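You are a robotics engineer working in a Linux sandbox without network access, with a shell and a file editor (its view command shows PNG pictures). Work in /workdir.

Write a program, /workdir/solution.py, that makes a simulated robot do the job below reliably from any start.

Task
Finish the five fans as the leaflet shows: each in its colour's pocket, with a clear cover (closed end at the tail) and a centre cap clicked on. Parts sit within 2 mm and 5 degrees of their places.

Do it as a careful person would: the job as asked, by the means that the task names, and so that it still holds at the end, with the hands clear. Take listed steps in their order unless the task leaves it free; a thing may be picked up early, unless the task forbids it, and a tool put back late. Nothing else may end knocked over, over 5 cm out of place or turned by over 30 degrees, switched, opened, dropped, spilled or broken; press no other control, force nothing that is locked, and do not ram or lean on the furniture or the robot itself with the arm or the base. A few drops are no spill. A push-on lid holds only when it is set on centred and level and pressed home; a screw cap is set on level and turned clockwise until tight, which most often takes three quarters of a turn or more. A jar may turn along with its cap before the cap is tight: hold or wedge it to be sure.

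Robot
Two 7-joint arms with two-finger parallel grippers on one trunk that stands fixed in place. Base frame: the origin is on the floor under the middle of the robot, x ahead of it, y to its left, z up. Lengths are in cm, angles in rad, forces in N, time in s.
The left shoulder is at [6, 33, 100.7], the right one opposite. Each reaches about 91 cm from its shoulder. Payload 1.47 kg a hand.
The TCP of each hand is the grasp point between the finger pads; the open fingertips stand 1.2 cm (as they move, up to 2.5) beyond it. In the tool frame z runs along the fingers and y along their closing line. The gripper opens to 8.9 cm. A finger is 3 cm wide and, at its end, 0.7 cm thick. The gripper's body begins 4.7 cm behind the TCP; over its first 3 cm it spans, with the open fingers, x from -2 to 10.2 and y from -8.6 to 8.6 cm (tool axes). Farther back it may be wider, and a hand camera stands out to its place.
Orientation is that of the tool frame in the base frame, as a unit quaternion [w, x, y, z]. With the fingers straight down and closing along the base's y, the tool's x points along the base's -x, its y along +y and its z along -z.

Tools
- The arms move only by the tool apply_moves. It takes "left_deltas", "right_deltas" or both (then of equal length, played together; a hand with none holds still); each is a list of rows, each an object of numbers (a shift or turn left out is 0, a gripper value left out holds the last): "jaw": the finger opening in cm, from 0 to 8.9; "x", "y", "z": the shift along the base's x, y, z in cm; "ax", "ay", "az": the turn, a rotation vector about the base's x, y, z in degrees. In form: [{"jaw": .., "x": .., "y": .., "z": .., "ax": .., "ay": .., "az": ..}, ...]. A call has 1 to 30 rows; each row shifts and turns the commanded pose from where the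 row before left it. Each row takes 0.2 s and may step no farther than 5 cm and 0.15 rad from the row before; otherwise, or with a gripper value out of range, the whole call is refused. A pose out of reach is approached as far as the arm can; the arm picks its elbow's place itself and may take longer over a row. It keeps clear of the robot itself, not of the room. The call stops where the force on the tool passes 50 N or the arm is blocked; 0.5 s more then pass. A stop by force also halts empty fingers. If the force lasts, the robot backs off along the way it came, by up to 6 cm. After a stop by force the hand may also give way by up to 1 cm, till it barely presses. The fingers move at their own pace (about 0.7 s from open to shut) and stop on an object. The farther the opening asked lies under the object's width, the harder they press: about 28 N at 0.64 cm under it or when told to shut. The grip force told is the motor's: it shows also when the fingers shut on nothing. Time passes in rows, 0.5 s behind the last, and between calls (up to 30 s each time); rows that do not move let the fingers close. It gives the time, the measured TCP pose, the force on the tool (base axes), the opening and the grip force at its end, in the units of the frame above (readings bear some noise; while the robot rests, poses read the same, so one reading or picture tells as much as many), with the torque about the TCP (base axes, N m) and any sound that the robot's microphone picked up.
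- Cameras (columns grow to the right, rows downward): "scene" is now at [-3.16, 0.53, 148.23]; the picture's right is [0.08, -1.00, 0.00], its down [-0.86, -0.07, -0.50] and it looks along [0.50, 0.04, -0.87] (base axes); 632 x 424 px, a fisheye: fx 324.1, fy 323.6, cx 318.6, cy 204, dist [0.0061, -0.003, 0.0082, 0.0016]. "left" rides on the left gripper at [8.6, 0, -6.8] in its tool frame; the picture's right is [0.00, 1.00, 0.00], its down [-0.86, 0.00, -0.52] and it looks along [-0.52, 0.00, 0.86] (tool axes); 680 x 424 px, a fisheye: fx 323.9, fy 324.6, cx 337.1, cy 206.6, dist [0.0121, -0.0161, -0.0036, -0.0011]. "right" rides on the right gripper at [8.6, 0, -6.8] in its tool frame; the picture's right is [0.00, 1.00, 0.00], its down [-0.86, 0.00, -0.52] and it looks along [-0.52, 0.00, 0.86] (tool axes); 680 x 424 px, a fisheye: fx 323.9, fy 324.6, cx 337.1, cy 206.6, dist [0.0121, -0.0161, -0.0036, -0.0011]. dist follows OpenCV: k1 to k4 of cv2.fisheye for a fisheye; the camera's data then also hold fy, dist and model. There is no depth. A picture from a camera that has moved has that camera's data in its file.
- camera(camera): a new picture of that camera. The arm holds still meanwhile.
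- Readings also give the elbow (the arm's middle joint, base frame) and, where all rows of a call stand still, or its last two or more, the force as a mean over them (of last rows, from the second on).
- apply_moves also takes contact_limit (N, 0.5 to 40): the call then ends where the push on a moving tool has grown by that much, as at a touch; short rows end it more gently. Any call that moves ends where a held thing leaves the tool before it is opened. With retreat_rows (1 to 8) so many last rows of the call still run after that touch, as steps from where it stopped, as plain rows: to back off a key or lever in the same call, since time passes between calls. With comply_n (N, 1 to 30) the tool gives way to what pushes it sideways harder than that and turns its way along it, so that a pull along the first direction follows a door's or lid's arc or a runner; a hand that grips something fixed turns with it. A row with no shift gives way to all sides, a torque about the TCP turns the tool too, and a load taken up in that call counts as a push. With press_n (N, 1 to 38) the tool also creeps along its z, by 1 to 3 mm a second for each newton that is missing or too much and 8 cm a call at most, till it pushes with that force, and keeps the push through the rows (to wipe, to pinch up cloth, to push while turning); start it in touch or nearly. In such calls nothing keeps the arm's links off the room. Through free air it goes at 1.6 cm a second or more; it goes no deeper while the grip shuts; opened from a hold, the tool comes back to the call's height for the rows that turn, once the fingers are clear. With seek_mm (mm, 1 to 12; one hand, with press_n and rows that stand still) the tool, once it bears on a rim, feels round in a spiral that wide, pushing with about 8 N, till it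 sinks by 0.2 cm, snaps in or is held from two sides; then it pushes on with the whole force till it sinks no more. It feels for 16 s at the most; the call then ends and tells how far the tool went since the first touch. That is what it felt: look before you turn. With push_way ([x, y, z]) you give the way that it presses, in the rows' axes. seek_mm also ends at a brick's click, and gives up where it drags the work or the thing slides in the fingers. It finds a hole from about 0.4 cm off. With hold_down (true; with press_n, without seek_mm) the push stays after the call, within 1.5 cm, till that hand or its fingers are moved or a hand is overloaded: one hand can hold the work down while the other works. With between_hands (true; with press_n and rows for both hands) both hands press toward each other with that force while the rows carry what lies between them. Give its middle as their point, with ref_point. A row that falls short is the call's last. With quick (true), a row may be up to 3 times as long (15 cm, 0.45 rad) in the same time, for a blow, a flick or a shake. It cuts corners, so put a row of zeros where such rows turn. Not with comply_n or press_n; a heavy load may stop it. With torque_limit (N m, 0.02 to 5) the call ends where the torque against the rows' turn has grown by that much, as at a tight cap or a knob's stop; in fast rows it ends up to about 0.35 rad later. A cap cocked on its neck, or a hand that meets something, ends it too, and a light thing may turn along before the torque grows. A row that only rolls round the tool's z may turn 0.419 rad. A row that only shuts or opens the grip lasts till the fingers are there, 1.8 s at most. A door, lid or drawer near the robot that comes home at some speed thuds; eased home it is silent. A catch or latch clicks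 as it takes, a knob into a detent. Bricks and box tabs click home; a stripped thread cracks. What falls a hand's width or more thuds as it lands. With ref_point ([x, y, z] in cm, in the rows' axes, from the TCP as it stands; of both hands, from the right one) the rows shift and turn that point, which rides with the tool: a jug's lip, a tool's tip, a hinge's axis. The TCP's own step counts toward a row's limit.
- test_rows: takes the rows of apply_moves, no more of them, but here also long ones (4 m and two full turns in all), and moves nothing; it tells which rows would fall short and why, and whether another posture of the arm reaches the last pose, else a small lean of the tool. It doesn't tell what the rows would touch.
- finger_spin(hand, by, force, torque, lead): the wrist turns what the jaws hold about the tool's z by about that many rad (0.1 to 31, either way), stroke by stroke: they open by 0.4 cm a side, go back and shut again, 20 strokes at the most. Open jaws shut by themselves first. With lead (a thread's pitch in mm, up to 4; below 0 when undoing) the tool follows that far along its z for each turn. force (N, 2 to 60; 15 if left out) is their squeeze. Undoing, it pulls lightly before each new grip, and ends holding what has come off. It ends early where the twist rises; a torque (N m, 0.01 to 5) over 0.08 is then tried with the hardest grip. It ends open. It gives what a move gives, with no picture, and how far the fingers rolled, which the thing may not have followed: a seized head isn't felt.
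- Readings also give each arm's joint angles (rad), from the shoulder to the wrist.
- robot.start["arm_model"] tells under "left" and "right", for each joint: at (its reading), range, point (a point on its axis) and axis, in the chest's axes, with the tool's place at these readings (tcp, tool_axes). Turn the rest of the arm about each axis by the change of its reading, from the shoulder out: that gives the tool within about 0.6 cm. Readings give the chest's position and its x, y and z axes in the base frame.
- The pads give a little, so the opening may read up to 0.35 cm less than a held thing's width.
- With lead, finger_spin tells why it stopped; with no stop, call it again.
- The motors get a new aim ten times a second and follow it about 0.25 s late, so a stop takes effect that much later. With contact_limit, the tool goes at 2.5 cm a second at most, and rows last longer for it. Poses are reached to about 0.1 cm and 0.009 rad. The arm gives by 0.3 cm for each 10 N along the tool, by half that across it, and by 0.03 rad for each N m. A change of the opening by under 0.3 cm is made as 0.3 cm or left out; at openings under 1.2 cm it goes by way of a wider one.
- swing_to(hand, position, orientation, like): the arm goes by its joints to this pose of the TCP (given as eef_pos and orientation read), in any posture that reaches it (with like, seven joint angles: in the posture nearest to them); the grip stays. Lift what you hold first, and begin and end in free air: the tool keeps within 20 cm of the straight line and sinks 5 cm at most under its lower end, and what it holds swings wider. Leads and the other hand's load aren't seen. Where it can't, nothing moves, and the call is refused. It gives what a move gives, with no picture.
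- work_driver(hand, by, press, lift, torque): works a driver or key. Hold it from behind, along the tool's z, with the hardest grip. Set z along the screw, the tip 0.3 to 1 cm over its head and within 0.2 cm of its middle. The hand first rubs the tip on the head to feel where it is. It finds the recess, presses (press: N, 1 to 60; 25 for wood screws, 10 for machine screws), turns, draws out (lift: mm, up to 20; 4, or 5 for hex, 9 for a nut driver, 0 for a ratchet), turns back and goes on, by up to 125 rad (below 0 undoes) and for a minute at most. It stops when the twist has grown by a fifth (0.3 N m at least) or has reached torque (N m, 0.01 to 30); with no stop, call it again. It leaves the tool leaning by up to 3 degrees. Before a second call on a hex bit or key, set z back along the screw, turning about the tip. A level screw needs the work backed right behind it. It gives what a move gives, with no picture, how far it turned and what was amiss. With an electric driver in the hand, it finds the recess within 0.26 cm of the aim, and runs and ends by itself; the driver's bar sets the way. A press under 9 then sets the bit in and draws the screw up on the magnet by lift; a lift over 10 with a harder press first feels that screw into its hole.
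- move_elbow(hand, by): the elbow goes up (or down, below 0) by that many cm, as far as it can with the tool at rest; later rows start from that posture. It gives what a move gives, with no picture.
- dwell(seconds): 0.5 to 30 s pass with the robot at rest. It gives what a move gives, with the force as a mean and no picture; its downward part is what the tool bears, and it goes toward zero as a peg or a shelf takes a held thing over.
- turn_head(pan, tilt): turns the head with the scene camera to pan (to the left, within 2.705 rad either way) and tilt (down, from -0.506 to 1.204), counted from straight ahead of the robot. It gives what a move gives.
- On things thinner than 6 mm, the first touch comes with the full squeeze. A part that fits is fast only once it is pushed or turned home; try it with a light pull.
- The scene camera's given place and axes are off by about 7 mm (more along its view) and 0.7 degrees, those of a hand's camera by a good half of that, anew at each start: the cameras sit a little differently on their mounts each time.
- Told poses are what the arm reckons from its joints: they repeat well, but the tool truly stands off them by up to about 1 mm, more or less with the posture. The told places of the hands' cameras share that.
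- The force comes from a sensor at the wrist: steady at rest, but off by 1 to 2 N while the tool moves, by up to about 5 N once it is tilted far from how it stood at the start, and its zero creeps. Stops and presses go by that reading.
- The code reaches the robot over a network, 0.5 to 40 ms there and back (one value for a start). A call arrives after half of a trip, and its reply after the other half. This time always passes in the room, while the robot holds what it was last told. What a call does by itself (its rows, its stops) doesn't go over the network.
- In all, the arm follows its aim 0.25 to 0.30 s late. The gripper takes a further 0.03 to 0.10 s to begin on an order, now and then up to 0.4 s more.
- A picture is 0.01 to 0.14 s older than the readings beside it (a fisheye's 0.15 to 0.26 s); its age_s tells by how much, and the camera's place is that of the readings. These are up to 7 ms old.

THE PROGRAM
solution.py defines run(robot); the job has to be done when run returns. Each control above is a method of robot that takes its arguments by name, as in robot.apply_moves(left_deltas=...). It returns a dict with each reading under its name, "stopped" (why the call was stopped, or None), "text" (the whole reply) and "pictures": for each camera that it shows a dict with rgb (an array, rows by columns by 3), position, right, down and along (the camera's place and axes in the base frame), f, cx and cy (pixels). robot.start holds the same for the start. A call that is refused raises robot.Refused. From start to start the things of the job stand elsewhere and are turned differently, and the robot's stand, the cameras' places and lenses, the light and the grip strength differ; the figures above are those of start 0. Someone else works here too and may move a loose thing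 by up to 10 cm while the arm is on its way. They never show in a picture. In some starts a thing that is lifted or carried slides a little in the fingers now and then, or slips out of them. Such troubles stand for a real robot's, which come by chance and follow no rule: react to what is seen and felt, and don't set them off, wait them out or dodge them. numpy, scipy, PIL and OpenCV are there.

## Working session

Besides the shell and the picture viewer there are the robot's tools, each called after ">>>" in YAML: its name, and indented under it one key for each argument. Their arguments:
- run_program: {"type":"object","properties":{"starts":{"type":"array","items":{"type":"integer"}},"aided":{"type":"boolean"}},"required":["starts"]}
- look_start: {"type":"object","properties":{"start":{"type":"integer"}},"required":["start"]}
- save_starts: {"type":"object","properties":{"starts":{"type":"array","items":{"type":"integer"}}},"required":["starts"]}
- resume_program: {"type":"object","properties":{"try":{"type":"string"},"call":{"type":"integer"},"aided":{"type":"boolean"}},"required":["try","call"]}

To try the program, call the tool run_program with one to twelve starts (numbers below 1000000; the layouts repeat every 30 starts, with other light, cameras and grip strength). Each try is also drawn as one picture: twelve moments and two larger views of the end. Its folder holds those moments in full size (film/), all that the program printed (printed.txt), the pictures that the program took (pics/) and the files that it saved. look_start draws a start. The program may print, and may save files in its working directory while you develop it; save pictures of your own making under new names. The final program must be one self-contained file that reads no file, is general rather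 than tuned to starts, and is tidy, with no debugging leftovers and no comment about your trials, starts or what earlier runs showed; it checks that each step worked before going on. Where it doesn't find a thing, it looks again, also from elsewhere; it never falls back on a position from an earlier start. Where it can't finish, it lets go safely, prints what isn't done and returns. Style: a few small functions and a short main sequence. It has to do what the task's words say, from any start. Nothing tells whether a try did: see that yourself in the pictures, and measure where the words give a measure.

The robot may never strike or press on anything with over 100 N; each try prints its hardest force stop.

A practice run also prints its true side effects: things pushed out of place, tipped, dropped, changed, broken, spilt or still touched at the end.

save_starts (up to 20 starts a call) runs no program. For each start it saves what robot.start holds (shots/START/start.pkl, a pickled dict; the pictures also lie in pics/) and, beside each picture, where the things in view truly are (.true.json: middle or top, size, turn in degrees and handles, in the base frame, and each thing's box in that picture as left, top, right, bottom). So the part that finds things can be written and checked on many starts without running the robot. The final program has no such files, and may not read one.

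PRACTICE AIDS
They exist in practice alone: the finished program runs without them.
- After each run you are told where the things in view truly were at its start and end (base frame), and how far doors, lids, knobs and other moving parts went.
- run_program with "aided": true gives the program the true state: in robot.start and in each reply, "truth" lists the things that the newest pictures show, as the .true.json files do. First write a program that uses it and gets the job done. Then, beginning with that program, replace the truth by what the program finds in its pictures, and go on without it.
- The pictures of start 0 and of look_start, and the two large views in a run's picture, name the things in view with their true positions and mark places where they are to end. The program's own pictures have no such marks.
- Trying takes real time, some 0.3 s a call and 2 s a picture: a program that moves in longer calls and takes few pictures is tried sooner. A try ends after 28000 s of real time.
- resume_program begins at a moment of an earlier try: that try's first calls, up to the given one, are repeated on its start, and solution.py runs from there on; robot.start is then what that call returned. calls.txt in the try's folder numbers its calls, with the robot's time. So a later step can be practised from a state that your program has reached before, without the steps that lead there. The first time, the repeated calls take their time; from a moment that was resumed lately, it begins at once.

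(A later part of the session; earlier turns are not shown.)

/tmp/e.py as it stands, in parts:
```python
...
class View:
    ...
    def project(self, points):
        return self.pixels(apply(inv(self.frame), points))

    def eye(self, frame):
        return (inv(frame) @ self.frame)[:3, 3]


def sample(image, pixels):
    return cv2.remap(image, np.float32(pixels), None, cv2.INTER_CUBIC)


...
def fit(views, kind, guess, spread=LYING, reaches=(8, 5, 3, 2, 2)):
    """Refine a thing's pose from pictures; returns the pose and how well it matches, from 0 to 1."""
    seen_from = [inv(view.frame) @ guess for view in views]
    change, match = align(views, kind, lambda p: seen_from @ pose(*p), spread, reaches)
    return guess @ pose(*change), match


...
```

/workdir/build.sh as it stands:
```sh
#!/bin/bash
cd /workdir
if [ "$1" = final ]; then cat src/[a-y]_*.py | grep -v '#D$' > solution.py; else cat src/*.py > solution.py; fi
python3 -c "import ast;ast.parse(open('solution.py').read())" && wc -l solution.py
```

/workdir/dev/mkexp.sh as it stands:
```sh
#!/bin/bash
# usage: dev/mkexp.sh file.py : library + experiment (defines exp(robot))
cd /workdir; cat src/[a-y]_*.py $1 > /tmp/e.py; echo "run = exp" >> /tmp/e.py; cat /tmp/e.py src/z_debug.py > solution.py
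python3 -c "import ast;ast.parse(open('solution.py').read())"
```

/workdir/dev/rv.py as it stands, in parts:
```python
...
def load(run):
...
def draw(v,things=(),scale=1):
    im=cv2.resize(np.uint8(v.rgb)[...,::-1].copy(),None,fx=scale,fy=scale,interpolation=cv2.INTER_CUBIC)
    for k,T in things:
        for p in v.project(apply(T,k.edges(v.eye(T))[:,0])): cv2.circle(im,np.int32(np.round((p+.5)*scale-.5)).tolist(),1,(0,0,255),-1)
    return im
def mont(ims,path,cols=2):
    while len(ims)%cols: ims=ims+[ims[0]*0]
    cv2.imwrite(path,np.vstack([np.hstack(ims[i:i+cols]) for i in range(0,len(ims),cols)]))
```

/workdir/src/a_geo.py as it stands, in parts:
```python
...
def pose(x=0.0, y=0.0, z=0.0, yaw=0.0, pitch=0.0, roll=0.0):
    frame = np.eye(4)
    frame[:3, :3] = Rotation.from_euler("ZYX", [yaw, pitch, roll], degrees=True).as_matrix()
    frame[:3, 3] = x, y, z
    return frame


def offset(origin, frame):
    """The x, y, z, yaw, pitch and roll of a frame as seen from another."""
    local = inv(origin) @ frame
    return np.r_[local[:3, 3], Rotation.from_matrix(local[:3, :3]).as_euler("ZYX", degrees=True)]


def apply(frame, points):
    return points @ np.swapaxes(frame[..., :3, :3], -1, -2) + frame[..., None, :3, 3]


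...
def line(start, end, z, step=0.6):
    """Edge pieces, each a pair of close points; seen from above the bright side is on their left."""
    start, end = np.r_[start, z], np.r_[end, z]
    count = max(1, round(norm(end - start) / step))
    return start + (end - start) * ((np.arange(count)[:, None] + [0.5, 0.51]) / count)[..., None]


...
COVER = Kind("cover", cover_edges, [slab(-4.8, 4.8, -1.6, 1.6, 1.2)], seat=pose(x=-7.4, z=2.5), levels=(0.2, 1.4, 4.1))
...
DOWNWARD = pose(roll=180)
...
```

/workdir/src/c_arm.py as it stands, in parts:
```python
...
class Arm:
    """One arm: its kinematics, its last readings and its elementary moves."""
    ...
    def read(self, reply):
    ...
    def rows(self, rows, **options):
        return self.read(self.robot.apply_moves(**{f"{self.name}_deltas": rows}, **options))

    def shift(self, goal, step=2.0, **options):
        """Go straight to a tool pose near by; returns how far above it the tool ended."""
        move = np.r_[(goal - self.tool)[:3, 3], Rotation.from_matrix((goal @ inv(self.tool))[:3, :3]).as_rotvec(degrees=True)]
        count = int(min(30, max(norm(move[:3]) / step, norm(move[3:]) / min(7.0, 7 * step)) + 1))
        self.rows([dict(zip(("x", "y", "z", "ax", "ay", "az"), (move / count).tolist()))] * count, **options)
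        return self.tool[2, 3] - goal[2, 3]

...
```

```bash
cd /workdir && for s in 0 3 7 13; do tail -1 runs/019_start$s/notes.txt; done; echo; grep -h -B1 "SETBACK the fan is not" runs/019_start{0,13}/notes.txt | grep refit | cut -c1-150; echo; grep -h -B8 "SETBACK the cap did not" runs/019_start{0,3}/notes.txt | grep -v "down\|refit.*cap" | cut -c1-150; echo; grep -B14 -A22 "held up" runs/019_start7/notes.txt | cut -c1-210
```

```text
[704 921] cpu 43.62 wall 1026.31
[627 887] cpu 36.54 wall 991.53
[866 1117] cpu 66.98 wall 1222.59
[735 1014] cpu 49.11 wall 1132.54

[86 116] refit 0.00 fan [0.0, 0.0, 0.0, -0.0, 0.0, 0.0] true [-4.23, 6.42, -0.0, 2.84]
[210 293] refit 0.18 fan [-0.02, -0.1, 0.02, -1.13, 1.22, 0.07] true [-0.26, 0.03, 1.35, 1.0] tilt 36
[431 579] refit 0.39 fan [0.01, 0.01, -0.08, -0.1, -0.0, 0.0] true [0.01, -0.02, 0.05, 0.01]
[463 616] refit 0.38 fan [0.01, 0.01, -0.08, -0.08, 0.0, 0.0] true [0.02, -0.02, 0.05, -0.0]
[495 655] refit 0.39 fan [0.0, 0.01, -0.08, -0.09, 0.0, 0.0] true [0.02, -0.03, 0.05, -0.0]
[112 164] refit 0.01 fan [0.01, 0.27, 0.0, -1.18, 0.0, -0.0] true [-8.92, 4.55, 0.0, 1.87]
[371 542] refit 0.39 fan [-0.02, -0.01, -0.1, -0.35, -0.0, 0.01] true [0.05, -0.04, 0.09, -0.71]
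[400 574] refit 0.39 fan [0.05, -0.09, -0.06, -0.29, -0.0, 0.01] true [-0.02, 0.04, 0.05, -0.76]

[622 816] closed 2.40 0.01 0.04
[630 827] refit 0.51 fan [0.07, 0.05, -0.02, -0.02, -0.0, 0.0] true [-0.09, 0.04, 0.09, 0.14]
[633 831] lower [0, 0] 0.02 [0.09, 0.02, 0.17, -0.1, 0.01, -0.13]
[634 833] press 18 False [63.2, -0.45, 83.99]
[635 835] press 28 False [63.21, -0.46, 83.96]
[636 836] press 38 False [63.19, -0.48, 83.94]
[636 836] SETBACK the cap did not click
--
[414 611] closed 2.39 -0.01 0.05
[428 627] refit 0.68 fan [0.02, 0.04, -0.04, -0.0, 0.0, -0.0] true [0.09, 0.06, 0.11, -0.12]
[431 632] lower [0, 0] 0.08 [0.1, -0.04, 0.23, 0.12, 0.05, 0.17]
[432 634] press 18 False [68.28, 17.01, 84.43]
[433 636] press 28 False [68.38, 17.09, 84.13]
[434 638]    >> apply_moves stopped in row 6 (right hand): the arm was blocked; the commanded pose is now the measured one []
[434 638] press 38 False [68.53, 17.18, 84.19]
[434 638] SETBACK the cap did not click
--
[520 745] closed 2.37 0.02 0.04
[527 753] refit 0.63 fan [0.12, 0.1, -0.04, 0.05, -0.0, 0.0] true [0.11, 0.02, 0.1, 0.27]
[530 758] lower [0, 0] -0.00 [0.02, 0.04, 0.17, -0.28, 0.27, -0.02]
[531 760] press 18 False [68.08, 2.06, 84.2]
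[532 761] press 28 False [68.11, 2.04, 83.91]
[533 763] press 38 False [68.11, 2.04, 83.9]
[533 763] SETBACK the cap did not click

[79 102] found 0.92 fan [81.01, 31.48, 74.05, 5.89, -0.13, 0.02] true [-0.13, 0.13, -0.05, 0.11]
[79 102] found 0.88 fan [55.11, 49.62, 74.01, 151.93, -0.18, 0.02] true [0.09, -0.05, -0.01, 0.07]
[79 102] found 0.86 fan [94.91, 34.34, 74.05, -58.38, -0.3, -0.05] true [-0.07, -0.06, -0.05, -0.62]
[79 102] hue [0.31, 0.41, 0.55, 0.02, 0.3]
[79 102] hue [0.6, 0.01, 0.47, 0.39, 0.37]
[79 102] hue [0.47, 0.48, 0.02, 0.54, 0.26]
[79 102] hue [0.27, 0.37, 0.26, 0.27, 0.01]
[79 102] hue [0.01, 0.59, 0.44, 0.29, 0.25]
[79 102] PLAN fan 4 left [55.11, 49.62, 74.01, 151.93] -> [68.24, -13.07, 74.99, -0.11] [-5.72, 0.0, 3.77, 0.0, -10.0, -0.0]
[83 117] refit 0.90 fan [-0.03, 0.0, -0.0, 0.14, 0.14, 0.02] true [0.12, -0.05, -0.0, -0.07]
[84 121] down -0.02
[86 122] refit 0.67 fan [0.01, -0.02, -0.0, 0.09, 0.04, -0.01] true [0.1, -0.02, -0.0, -0.15]
[87 123] down -0.01
[88 124] closed 2.69 -0.04 0.02
[94 132] SETBACK the left arm was held up on its way
[111 153] found 0.98 fan [46.56, -14.01, 74.0, -0.29, -0.08, 0.06] true [0.04, 0.11, 0.0, 0.29]
[111 153] hue [0.25, 0.35, 0.25, 0.28, 0.01]
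[111 153] PLAN fan 4 right [46.56, -14.01, 74.0, -0.29] -> [68.24, -13.07, 74.99, -0.11] [-5.72, 0.0, 3.77, 0.0, -10.0, -0.0]
[115 160] refit 0.97 fan [-0.03, -0.01, -0.05, -0.01, -0.0, -0.02] true [0.06, 0.11, 0.05, 0.3]
[116 164] down 0.02
[118 165] refit 0.89 fan [-0.01, -0.04, -0.01, 0.03, 0.04, -0.0] true [0.08, 0.15, 0.07, 0.27]
[119 166] down -0.08
[120 167] closed 2.69 -0.02 0.11
[124 170] refit 0.92 fan [-0.11, -0.03, -0.02, 0.08, 0.55, 0.01] true [0.14, 0.08, 0.0, 0.02]
[124 170] refit 0.73 fixture [-0.02, 0.0, -0.02, -0.0, 0.0, 0.0] 
[126 176] fan at [-0.05, -0.08, 0.13, -0.25, -0.01, 0.17]
[127 193] fan at [0.0, 0.23, -0.0, 2.62, -0.73, 1.38]
[131 197] refit 0.89 fan [-0.05, 0.01, -0.05, 0.56, -0.01, 0.16] true [0.14, 0.13, 0.09, 0.56]
[131 197] PLACED fan 4
[131 197] PLAN fan 3 left [60.19, 37.14, 73.97, 4.07] -> [68.26, -5.57, 74.99, -0.11] [-5.72, 0.0, 3.77, 0.0, -10.0, -0.0]
[138 204] refit 0.98 fan [-0.02, -0.04, 0.01, 0.1, 0.1, -0.02] true [-0.07, 0.13, 0.01, -0.17]
[139 208] down -0.07
[141 209] refit 0.73 fan [-0.03, 0.01, -0.01, 0.0, 0.02, -0.01] true [-0.04, 0.13, 0.02, -0.17]
[142 210] down -0.00
[143 211] closed 2.72 -0.02 -0.01
[153 222] refit 0.83 fan [-0.1, -0.04, 0.06, 0.28, 1.56, 0.02] true [0.18, 0.14, -0.02, -0.28]
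[153 222] refit 0.68 fixture [0.03, -0.08, 0.1, 0.15, 0.03, 0.01] 
```

```bash
cd /workdir && grep -h "lower\|press\|PLACED cap\|snap" runs/019_start{0,3,13}/notes.txt | awk '/PLACED cap/{print s; s=""} /lower/{s=$0} /press/{s=s" | "$4" "$5" "$6$7$8}' | cut -c1-200; echo; grep -B8 "SETBACK the cap did not" runs/019_start13/notes.txt | grep -v "down\|refit.*cap" | cut -c1-150;  grep -B6 -A3 "no clear way" runs/019_start13/notes.txt | head -14| cut -c1-180; echo; grep -n "fan 0\|ODD" runs/019_start7/notes.txt | head -8 | cut -c1-200
```

```text
[555 732] lower [0, 0] 0.01 [0.05, 0.01, 0.18, 0.27, 0.01, -0.08] | 18 True [63.03,22.03,84.23]
[580 765] lower [0, 0] 0.04 [0.08, -0.0, 0.2, 0.4, -0.16, 0.23] | 18 True [63.21,14.4,84.16]
[606 798] lower [0, 0] 0.02 [0.03, 0.01, 0.19, -0.24, -0.22, -0.0] | 18 False [63.07,6.95,84.25] | 28 True [63.23,7.0,84.03]
[671 878] lower [0, 0] 0.03 [0.08, -0.0, 0.19, -0.1, 0.12, 0.1] | 18 True [63.13,-0.65,84.17]
[697 912] lower [0, 0] 0.06 [0.09, 0.09, 0.22, -0.4, 0.26, -0.29] | 18 True [63.26,-8.09,84.23]
[479 694] lower [0, 0] 0.04 [0.07, -0.01, 0.2, -0.08, 0.33, -0.04] | 18 False [68.15,16.93,84.33] | 28 True [68.23,17.01,84.1]
[504 725] lower [0, 0] 0.14 [0.04, -0.02, 0.31, -0.07, -0.47, 0.12] | 18 False [68.14,9.49,84.37] | 28 True [68.33,9.46,84.32]
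[569 808] lower [0, 0] 0.02 [0.02, 0.01, 0.19, 0.19, -0.35, -0.43] | 18 False [68.08,1.96,84.33] | 28 True [68.11,1.98,83.98]
[596 846] lower [0, 0] 0.01 [0.04, 0.05, 0.18, 0.04, 0.23, -0.23] | 18 True [68.08,-5.47,84.23]
[619 874] lower [0, 0] 0.01 [0.04, -0.17, 0.18, -0.24, -0.06, -0.15] | 18 False [68.06,-13.11,84.44] | 28 True [68.24,-13.07,84.3]
[499 705] lower [0, 0] 0.06 [0.02, 0.0, 0.23, -0.38, -0.32, 0.28] | 18 True [63.21,12.06,84.14]
[523 737] lower [0, 0] 0.01 [0.01, 0.0, 0.19, -0.23, 0.13, -0.22] | 18 False [63.27,4.58,84.39] | 28 True [63.44,4.69,84.23]
[672 926] lower [0, 0] 0.08 [0.0, -0.06, 0.25, 0.38, -0.22, -0.23] | 18 False [63.03,-3.16,84.25] | 28 True [63.09,-3.13,83.95]
[699 963] lower [0, 0] 0.00 [0.04, 0.01, 0.17, 0.44, 0.01, 0.05] | 18 True [63.04,-10.46,84.14]

[539 758] closed 2.36 -0.06 0.04
[543 763]    >> unlike [0.12, -0.01, -0.03, 2.78, -0.08, 0.2, 0.18] [-0.23, -0.01, 0.33, 2.78, -0.07, 0.2, 0.18]
[548 768] refit 0.49 fan [0.02, 0.05, -0.05, -0.1, -0.0, 0.0] true [0.11, -0.1, 0.11, 0.05]
[551 772] lower [0, 0] 0.19 [0.04, -0.05, 0.36, 0.19, 0.12, -0.11]
[552 774] press 18 False [63.19, -2.86, 84.23]
[553 776] press 28 False [63.16, -2.87, 84.0]
[554 778] press 38 False [63.11, -2.88, 83.95]
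[554 778] SETBACK the cap did not click
--
[582 810] closed 2.36 -0.04 -0.02
[586 814] refit 0.53 fan [-0.02, -0.09, 0.01, 0.28, -0.0, -0.0] true [0.03, -0.01, 0.1, -0.23]
[589 818] lower [0, 0] 0.05 [-0.01, -0.0, 0.23, -0.05, 0.01, -0.12]
[590 820] press 18 False [63.04, -3.07, 84.22]
[591 822] press 28 False [63.11, -3.09, 83.93]
[592 824] press 38 False [63.11, -3.1, 83.92]
[592 824] SETBACK the cap did not click
--
[623 862] closed 2.36 -0.03 -0.04
[628 867] refit 0.53 fan [-0.06, -0.05, 0.03, 0.1, -0.0, -0.0] true [-0.01, 0.04, 0.07, -0.33]
[631 872] lower [0, 0] -0.03 [-0.0, -0.11, 0.14, 0.18, -0.22, 0.57]
[632 874] press 18 False [62.99, -3.2, 84.24]
[633 876] press 28 False [63.13, -3.25, 84.06]
[634 877] press 38 False [63.11, -3.24, 84.02]
[634 877] SETBACK the cap did not click
[712 978] refit 1.00 cap [0.03, 0.03, 0.0, 0.0, -0.0, 0.0] true [-0.09, -0.14, -0.07]
[713 980] down -0.03
[715 981] refit 1.00 cap [-0.02, 0.01, -0.0, -0.0, 0.0, 0.0] true [-0.06, -0.15, -0.07]
[716 982] down 0.00
[717 983] closed 2.40 -0.04 0.00
[732 1004] PLAN cap 4 left [42.21, -18.88, 74.0, 0.02] -> [63.29, -18.01, 81.1, -40.26] [-0.06, 0.0, 3.11, -0.0, -20.0, -0.0]
[732 1004] SETBACK the right arm has no clear way
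[732 1004] SETBACK the right arm has no clear way
[732 1004] SETBACK there is no place to look from
[732 1004] SETBACK there is no place to look from
[732 1004] SETBACK there is no place to look from
--
    try: _run(_Spy(robot))
         ~~~~^^^^^^^^^^^^^

95:[231 364] PLAN fan 0 left [70.09, 33.95, 74.0, 0.05] -> [68.3, 16.93, 74.99, -0.11] [-5.72, 0.0, 3.77, 0.0, -10.0, -0.0]
106:[254 395] PLACED fan 0
125:[311 473] ODD [('cover', [60.8, 16.6, 78.5], -88.0, 15)]
133:[329 498] ODD [('cover', [57.2, 17.3, 81.0], -91.0, 23)]
242:[601 813] ODD [('cover', [52.4, 22.7, 75.1], -92.0, 19)]
347:[859 1107] ODD [('d fan', [64.8, 14.9, 77.7], -68.0, 83), ('cover', [61.9, 14.3, 77.5], 86.0, 97)]
```

```bash
cd /workdir && sed -n '107,150p' runs/019_start7/notes.txt | grep -v "down \|direction" | cut -c1-170; grep -A12 "^\[20[0-9] .*closed" runs/019_start0/notes.txt | cut -c1-170 | head -8
```

```text
[254 395] PLAN cover 0 right [54.23, -28.12, 74.45, 93.0] -> [61.0, 16.82, 77.52, -0.12] [-0.39, 0.0, 2.99, 0.0, -10.0, -0.0]
[260 403] refit 0.83 cover [-0.04, -0.06, -0.04, -0.12, -0.08, -0.0] true [0.06, -0.01, -0.01, 0.13]
[263 407] refit 0.69 cover [-0.02, -0.02, -0.01, 0.05, -0.07, 0.0] true [0.08, 0.01, -0.01, 0.08]
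[265 409] closed 3.25 -0.04 0.02
[273 419] refit 0.97 cover [-0.02, -0.05, 0.05, -0.37, -1.23, -0.01] true [-0.03, 0.12, -0.1, 0.16] tilt 1
[273 419] refit 0.46 fan [-0.11, 0.02, -0.1, -0.23, -0.0, 0.0] true [0.11, 0.09, 0.08, -0.65]
[275 422] lower [0, 0] 0.88 [0.07, -0.11, 1.13, -0.14, -0.17, 0.07]
[278 426] lower [0.0, 0.1] 0.84 [0.07, -0.14, 1.09, -0.14, -0.28, 0.19]
[281 429] lower [0.0, -0.1] 0.81 [0.08, 0.0, 1.06, -0.14, -0.28, 0.07]
[284 434] lower [0, 0] 0.80 [0.07, -0.04, 1.05, -0.14, -0.39, 0.19]
[287 437] lower [0.0, 0.2] 0.77 [-0.06, -0.21, 1.03, 0.43, 0.06, 0.32]
[290 441] lower [0.0, -0.2] 0.77 [0.14, 0.02, 1.01, 0.44, -0.28, -0.02]
[293 446] lower [0.0, 0.3] 0.74 [-0.07, -0.07, 1.0, -0.26, -0.39, 0.18]
[296 450] lower [0.0, -0.3] 0.73 [0.18, 0.1, 0.97, 0.31, -0.05, 0.32]
[297 451] SETBACK the cover does not go in
[311 473] ODD [('cover', [60.8, 16.6, 78.5], -88.0, 15)]
[311 473] found 0.73 cover [72.87, -3.9, 75.51, -79.94, 0.01, -0.01] true [-22.29, -8.3, 2.38, 81.94] tilt 15
[311 473] PLAN cover 0 right [60.25, -28.1, 74.41, 87.79] -> [60.89, 16.87, 77.42, -0.35] [-0.39, 0.0, 2.99, 0.0, -10.0, -0.0]
[316 482] refit 0.74 cover [-0.07, -0.04, -0.01, -0.05, -0.05, 0.0] true [0.06, -0.01, 0.01, 0.26]
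[319 485] refit 0.71 cover [-0.03, -0.02, 0.03, 0.13, -0.02, 0.0] true [0.1, 0.02, -0.03, 0.12]
[321 487] closed 3.25 -0.01 0.04
[329 498] ODD [('cover', [57.2, 17.3, 81.0], -91.0, 23)]
[329 498] refit 0.35 cover [0.22, -0.09, 0.04, -0.92, -0.25, 0.01] true [-2.18, 0.1, 0.14, -0.12] tilt 23
[329 498] SETBACK the cover is not where it should be
[345 519] found 0.95 cover [45.44, 25.93, 74.03, -0.45, 0.03, 0.03] true [-0.04, 0.07, -0.03, -0.55]
[345 519] PLAN cover 0 left [45.44, 25.93, 74.03, -0.45] -> [60.89, 16.87, 77.42, -0.35] [-0.39, 0.0, 2.99, 0.0, -10.0, -0.0]
[349 524] refit 0.83 cover [0.01, -0.03, -0.0, -0.17, -0.05, 0.0] true [-0.05, 0.09, -0.03, -0.38]
[352 528] refit 0.88 cover [0.03, 0.02, 0.02, -0.11, -0.06, -0.0] true [-0.08, 0.08, -0.05, -0.27]
[354 530] closed 3.25 0.06 -0.01
[359 536] refit 1.00 cover [0.01, -0.05, 0.08, 0.27, -1.73, 0.01] true [-0.14, 0.08, -0.1, 0.2]
[359 536] refit 0.31 fan [0.06, 0.02, 0.01, -0.56, 0.0, 0.0] true [-0.05, 0.15, 0.07, 0.91]
[359 536] SETBACK the fan is not where it should be
[373 552] found 0.95 cover [56.34, 25.97, 74.08, -0.13, -0.04, 0.01] true [-0.14, 0.13, -0.08, 0.13]
[373 552] PLAN cover 0 left [56.34, 25.97, 74.08, -0.13] -> [60.89, 16.87, 77.42, -0.35] [-0.39, 0.0, 2.99, 0.0, -10.0, -0.0]
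[377 557] refit 0.81 cover [-0.0, -0.01, 0.0, 0.1, -0.04, -0.0] true [-0.13, 0.14, -0.08, 0.02]
```

```bash
cd /workdir && python3 - <<'E'
exec(open('dev/rv.py').read())
V,F=load('019_start7'); cs=[c for c in V.calls if 268<c<345]; print(cs)
ims=[draw(V[c])[:380,140:540] for c in (cs[2],cs[3],cs[6],cs[7])]
V,F=load('019_start0'); cs=[c for c in V.calls if 205<c<240]; print(cs)
ims+=[draw(V[c])[:380,140:540] for c in cs[:2]]
mont(ims,'v/a.png',3)
E
```

```text
[273, 305, 308, 311, 316, 319, 329, 339, 342]
[210, 221, 224, 227, 233, 236]
```

View /workdir/v/a.png

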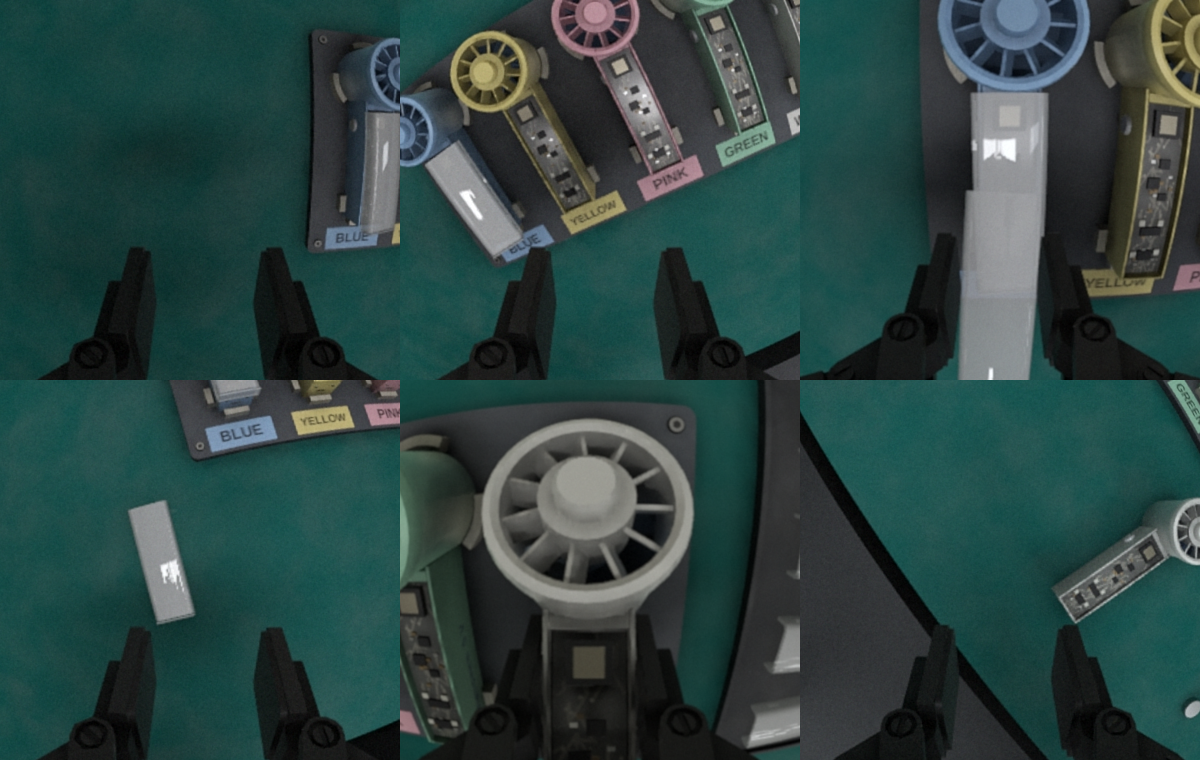

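```bash
cd /workdir && cat > /tmp/x.py <<'E'
def exp(robot):
    a=Arm(robot,'right'); print(a.joints,offset(np.eye(4),a.tool@DOWNWARD),robot.start['right_force'])
    T0=a.tool
    for lim in (2.5,2.5,4):
        r=a.rows([dict(z=-.075)]*12,contact_limit=lim); print(lim,r['stopped'],(a.tool-T0)[:3,3],r['right_force'],r['right_wrist_torque'])
        print([(t['centre'],t['yaw'],t['tilt']) for t in robot.camera(camera='right')['truth'] if abs(t['centre'][1]-17)<1])
        a.shift(T0,.3)
    for k in range(7):
        r=a.rows([dict(z=-.15),{},{}]); print((a.tool-T0)[:3,3],r['right_force'],r['right_wrist_torque'])
E
dev/mkexp.sh /tmp/x.py; sed -n '88,96p' runs/019_start7/calls.txt
```

```text
88 123.7 s apply_moves
89 124.6 s swing_to
90 126.3 s swing_to
91 127.7 s swing_to
92 130.0 s swing_to
93 131.2 s swing_to
94 132.3 s swing_to
95 134.0 s swing_to
96 135.8 s swing_to
```

>>> resume_program:
  try: "019_start7"
  call: 274
  aided: true

```text
start 7: the program ran to its end; ended at 436 s after 16 calls; force stops 0; side effects: cv cover is still touched; picture: runs/020_start7/film.png
truly, at the start (base frame, cm): unfinished fan middle [92.4, 38.4, 77.4], turned -149.0 degrees; unfinished fan middle [55.4, 27.4, 77.4], turned -87.0 degrees; unfinished fan middle [76.2, 31.1, 77.4], turned -84.0 degrees; unfinished fan middle [55.4, 36.9, 77.4], turned -86.0 degrees; unfinished fan middle [59.2, 47.5, 77.4], turned 62.0 degrees; handle cover middle [54.3, -28.1, 75.0], turned 3.0 degrees; centre cap middle [54.3, -36.2, 74.8], turned -90.0 degrees; handle cover middle [60.3, -28.1, 75.0], turned -2.0 degrees; centre cap middle [47.4, -32.5, 74.4], turned 111.0 degrees; handle cover middle [66.3, -28.1, 75.0], turned 1.0 degrees; centre cap middle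 [66.3, -36.2, 74.8], turned -90.0 degrees; handle cover middle [72.3, -28.1, 75.0], turned -4.0 degrees; centre cap middle [58.8, -47.7, 74.4], turned -68.0 degrees; handle cover middle [90.1, -31.4, 74.6], turned -126.0 degrees; centre cap middle [79.8, -47.3, 74.4], turned 16.0 degrees; flat parts tray middle [66.3, -30.2, 74.4], turned -90.0 degrees
truly, at the end (base frame, cm): unfinished fan middle [63.7, 16.9, 78.4], turned -90.0 degrees; unfinished fan middle [63.7, 9.4, 78.4], turned -90.0 degrees; unfinished fan middle [63.5, 2.0, 78.4], turned -90.0 degrees; unfinished fan middle [63.7, -5.5, 78.4], turned -91.0 degrees; unfinished fan middle [63.6, -13.0, 78.4], turned -89.0 degrees; handle cover middle [60.7, 16.9, 78.4], turned -90.0 degrees; centre cap middle [54.3, -36.2, 74.8], turned -90.0 degrees; handle cover middle [60.3, -28.1, 75.0], turned -2.0 degrees; centre cap middle [47.4, -32.5, 74.4], turned 111.0 degrees; handle cover middle [66.3, -28.1, 75.0], turned 1.0 degrees; centre cap middle [66.3, -36.2, 74.8], turned -90.0 degrees; handle cover middle [72.3, -28.1, 75.0], turned -4.0 degrees; centre cap middle [58.8, -47.7, 74.4], turned -68.0 degrees; handle cover middle [90.1, -31.4, 74.6], turned -126.0 degrees; centre cap middle [79.8, -47.3, 74.4], turned 16.0 degrees; fan finishing leaflet middle [90.7, 2.0, 87.3], turned -90.0 degrees
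[ 0.76  1.32 -0.03  0.39 -0.03  1.37  0.76] [60.47 16.79 81.85 -0.23 -4.93  0.12] [-0.1, -0.3, 0.1]
2.5 stopped in row 4 (right hand): the force on the tool changed by as much as was asked; the commanded pose now lies on the row's line, as far along as the tool got [ 0.09 -0.01 -0.05] [-0.3, -0.5, 0.7] [0.03, -0.02, 0.0]
[([63.7, 17.0, 78.4], -91.0, 0), ([60.7, 16.8, 79.3], -90.0, 5)]
2.5 stopped in row 5 (right hand): the force on the tool changed by as much as was asked; the commanded pose now lies on the row's line, as far along as the tool got [ 0.04 -0.01 -0.04] [-0.2, 0.0, 0.7] [0.04, -0.05, 0.02]
[([63.7, 17.0, 78.4], -90.0, 0), ([60.7, 16.8, 79.3], -90.0, 5)]
4 stopped in row 5 (right hand): the force on the tool changed by as much as was asked; the commanded pose now lies on the row's line, as far along as the tool got [-0.06  0.03 -0.05] [-0.3, 0.0, 1.1] [0.09, -0.05, 0.04]
[([63.7, 17.0, 78.4], -90.0, 0), ([60.5, 16.9, 79.3], -90.0, 5)]
[-0.03  0.04 -0.1 ] [-0.7, -1.0, 1.5] [0.05, -0.07, -0.02]
[ 0.03  0.08 -0.11] [-1.6, -1.0, 3.6] [0.1, -0.12, 0.01]
[ 0.05  0.1  -0.13] [-2.6, -1.7, 4.7] [0.09, -0.16, -0.01]
[ 0.09  0.16 -0.19] [-1.5, -0.8, 5.2] [0.13, -0.21, 0.01]
[ 0.01  0.04 -0.77] [-0.1, 1.1, 0.3] [0.11, 0.04, 0.09]
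[ 0.06  0.07 -0.84] [0.0, 2.1, 1.2] [0.11, -0.02, 0.13]
[ 0.08  0.07 -1.02] [0.0, 2.5, 1.3] [0.11, -0.04, 0.14]
```

```bash
cd /workdir && cat runs/019_start*/notes.txt | awk '/fan at/{gsub(/[\[\],]/,""); s=s" "$7} /PLACED fan|SETBACK/{if(s!="")printf "%s;", s; s=""}'; echo; echo covers; cat runs/019_start*/notes.txt | awk '/PLAN/{c=($4=="cover"); s=""} c&&/refit.*cover/{gsub(/[\[\],]/,""); h=" z"$8" p"$10" tz"$15} c&&/ lower /{gsub(/[\[\],]/,""); s=s" "$6} c&&/ level /{s=s" L"$4} c&&/ press /{s=s" "$4} /PLACED cover/{print h" |"s}'; grep -h direction runs/019_start*/notes.txt | awk '{printf "%s ",$4}'; echo; grep -h "ODD\|slipped" -B3 runs/019_start7/notes.txt | sed -n '9,16p' | cut -c1-160;  grep -h -A4 "PLAN.*\(t50\|-50.0\|-57.0\|-40.0\)" runs/019_start{3,7,13}/notes.txt | grep "PLAN" | cut -c1-170; grep -h closed runs/019_start*/notes.txt | awk '{printf "%s ",$4}' | tr ' ' '\n' | sort | uniq -c | awk '{printf "%s:%s ",$2,$1}'
```

```text
 -0.03; 0.12 -0.07; -0.03; -0.04; -0.0; 0.39 -0.14; 0.54 -0.09; 0.57 -0.1; 0.55 -0.18; 0.38 -0.11; 0.1 -0.05; 0.47 0.0; 0.41 -0.0; 0.54 -0.15; 0.44 -0.12; 0.13 -0.0; 0.46 0.1 0.03; 0.18 -0.02; 0.54 -0.0; 0.6 -0.2;
covers
 z0.12 p-1.53 tz-0.14 | 0.59 0.04 L0.21 18
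 z0.15 p-1.01 tz-0.07 | 0.09 L0.19 18 28
 z0.22 p-1.37 tz-0.13 | 0.85 0.77 0.78 -0.01 L0.09
 z0.13 p-0.89 tz-0.11 | -0.00 L0.20 18
 z0.1 p-1.4 tz-0.11 | 0.07 L0.39 18
 z0.06 p-0.85 tz-0.13 | 0.07 L0.22 18 28
 z0.09 p-1.28 tz-0.07 | -0.03 L0.37 18
 z0.13 p-1.12 tz-0.12 | 0.10 L0.26 18 28
 z0.15 p-1.22 tz-0.17 | 0.81 0.80 0.83 0.03 L0.34 18 28
 z0.11 p-1.21 tz-0.1 | 0.06 L0.22 18 28
 z0.03 p-1.5 tz-0.13 | 0.83 0.08 L0.25 18 28
 z0.13 p-1.55 tz-0.06 | 0.01 L0.41 18 28 38
 z0.18 p-1.3 tz-0.12 | 0.05 L0.22 18 28
 z0.13 p-1.49 tz-0.09 | 0.10 L0.29 18 28
 z0.13 p-1.07 tz-0.09 | 0.00 L0.18 18
0.14 0.08 0.00 0.04 0.11 0.07 0.03 0.05 0.00 0.02 0.37 0.08 0.03 0.01 0.05 0.00 0.01 0.00 0.03 0.03 0.10 0.07 0.14 0.00 0.01 0.02 0.05 0.08 0.05 0.02 0.01 0.02 0.07 0.03 0.01 0.06 0.07 0.00 0.02 0.03 0.02 0.13 0.00 0.02 
[329 498] ODD [('cover', [57.2, 17.3, 81.0], -91.0, 23)]
--
[588 801] down 0.04
[589 802] closed 3.25 -0.03 -0.04
[590 803]    >> swing_to stopped (left hand): the held thing left the tool; the commanded pose is now the measured one []
[590 803] SETBACK the part slipped out of the fingers
[601 813] direction 0.07
[601 813] ODD [('cover', [52.4, 22.7, 75.1], -92.0, 19)]
[354 539] PLAN cover None right [86.88, -27.38, 74.04, 83.81] -> [65.21, -45.99, 74.0, -0.05] [-0.77, 0.45, 3.01, -30.0, -50.0, -0.0]
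[209 336] PLAN fan None left [94.91, 34.34, 74.05, -58.38] -> [70.04, 33.93, 74.0, -0.11] [-8.13, -0.36, 3.79, 30.0, -50.0, -0.0]
[702 967] PLAN cap None right [89.18, -27.18, 74.02, 35.12] -> [42.26, -18.94, 74.0, -5.03] [-1.1, 0.0, 2.85, -0.0, -57.0, -0.0]
2.36:6 2.37:5 2.39:2 2.40:8 2.68:4 2.69:11 2.72:8 2.73:1 3.25:42 3.28:2 3.64:1 5.08:1 5.12:2 
```

```bash
cd /workdir && ./build.sh && cat > dev/t5.py <<'E'
exec(open('dev/rv.py').read())
for run in sys.argv[1:]:
    V,F=load(run); c0=min(c for c,tag,k,T,g in F if k=='cover'); vs=[V[c] for c in V.calls if c<=c0][-6:]
    seen={}
    for v in vs:
        for k,T,t in map(_tpose,v.truth):
            if k is COVER: seen[tuple(t['centre'])]=T
    out=[]
    for T in seen.values():
        r=[fit(vs,COVER,T@pose(yaw=y)) for y in (0,180)]
        out.append('%.2f/%.2f'%(r[0][1],r[1][1]))
    print(run,out)
E
python3 dev/t5.py 019_start{0,3,7,13}; grep -h "found.*cover" runs/019_start*/notes.txt | awk '{gsub(/[\[\],]/,""); printf "%s(%s) ",$4,$16}'
```

```text
1072 solution.py
019_start0 ['0.89/0.85', '0.99/0.89', '0.99/0.99', '0.91/0.82', '0.94/0.81']
019_start3 ['1.00/1.00', '1.00/0.97', '0.95/0.97', '1.00/1.00', '0.92/0.88']
019_start7 ['0.99/1.00', '1.00/0.98', '0.97/0.96', '1.00/0.88', '1.00/0.95']
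019_start13 ['0.99/0.91', '1.00/0.63', '1.00/0.97', '0.88/0.86', '1.00/1.00']
1.00(-0.23) 0.99(-0.06) 0.94(-0.15) 0.90(0.2) 0.89(-0.12) 0.97(-0.24) 0.98(0.06) 0.95(-0.27) 1.00(-0.01) 1.00(-0.33) 1.00(-0.05) 0.99(0.0) 0.89(0.15) 0.90(0.09) 0.91(0.01) 1.00(0.17) 1.00(-0.01) 1.00(0.12) 1.00(0.17) 0.97(-179.88) 1.00(-0.1) 1.00(0.03) 1.00(0.17) 1.00(0.0) 1.00(0.21) 1.00(0.08) 0.97(0.25) 0.73(81.94) 0.95(-0.55) 0.95(0.13) 0.98(-179.79) 0.93(-179.66) 0.94(0.45) 0.94(-179.87) 0.81(-179.78) 0.96(0.16) 0.88(-0.08) 0.96(0.45) 0.96(-179.87) 0.97(0.19) 0.96(-179.99) 0.97(-0.03) 0.97(0.05) 0.95(-179.66) 
```

```bash
cd /workdir && cat > dev/t6.py <<'E'
exec(open('dev/rv.py').read())
rows=[]
for run in sys.argv[1:]:
    V,F=load(run); c0=min(c for c,tag,k,T,g in F if k=='cover'); vs=[V[c] for c in V.calls if c<=c0][-6:]
    seen={}
    for v in vs:
        for k,T,t in map(_tpose,v.truth):
            if k is COVER: seen[tuple(t['centre'])]=T
    for T in list(seen.values())[::4]:
        ims=[]
        for end in (1,-1):
            v=max(vs,key=lambda v:(end*v.eye(T)[0]-4.8)/norm(v.eye(T))**2*(sample(v.free,v.project(apply(T,np.array([[end*4.8,0,0]])))[None])[0,0]>.5))
            g=np.stack(np.meshgrid(np.linspace(7,2.5,110)*end,np.linspace(2.6,-2.6,130),[0.0],indexing='ij'),-1)[:,:,0]
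            im=np.uint8(np.clip(sample(v.rgb,v.project(apply(T,g.reshape(-1,3))).reshape(110,130,2))*1.4,0,255))[...,::-1].copy()
            cv2.putText(im,'%s %.2f'%('open' if end>0 else 'shut',(end*v.eye(T)[0]-4.8)/v.eye(T)[2]),(2,12),0,.45,(0,255,255)); cv2.line(im,(0,53),(8,53),(0,0,255)); ims.append(im)
        rows.append(np.vstack(ims))
cv2.imwrite('v/a.png',np.hstack(rows))
E
python3 dev/t6.py 019_start{0,3,7,13}
```

```text
(no output)
```

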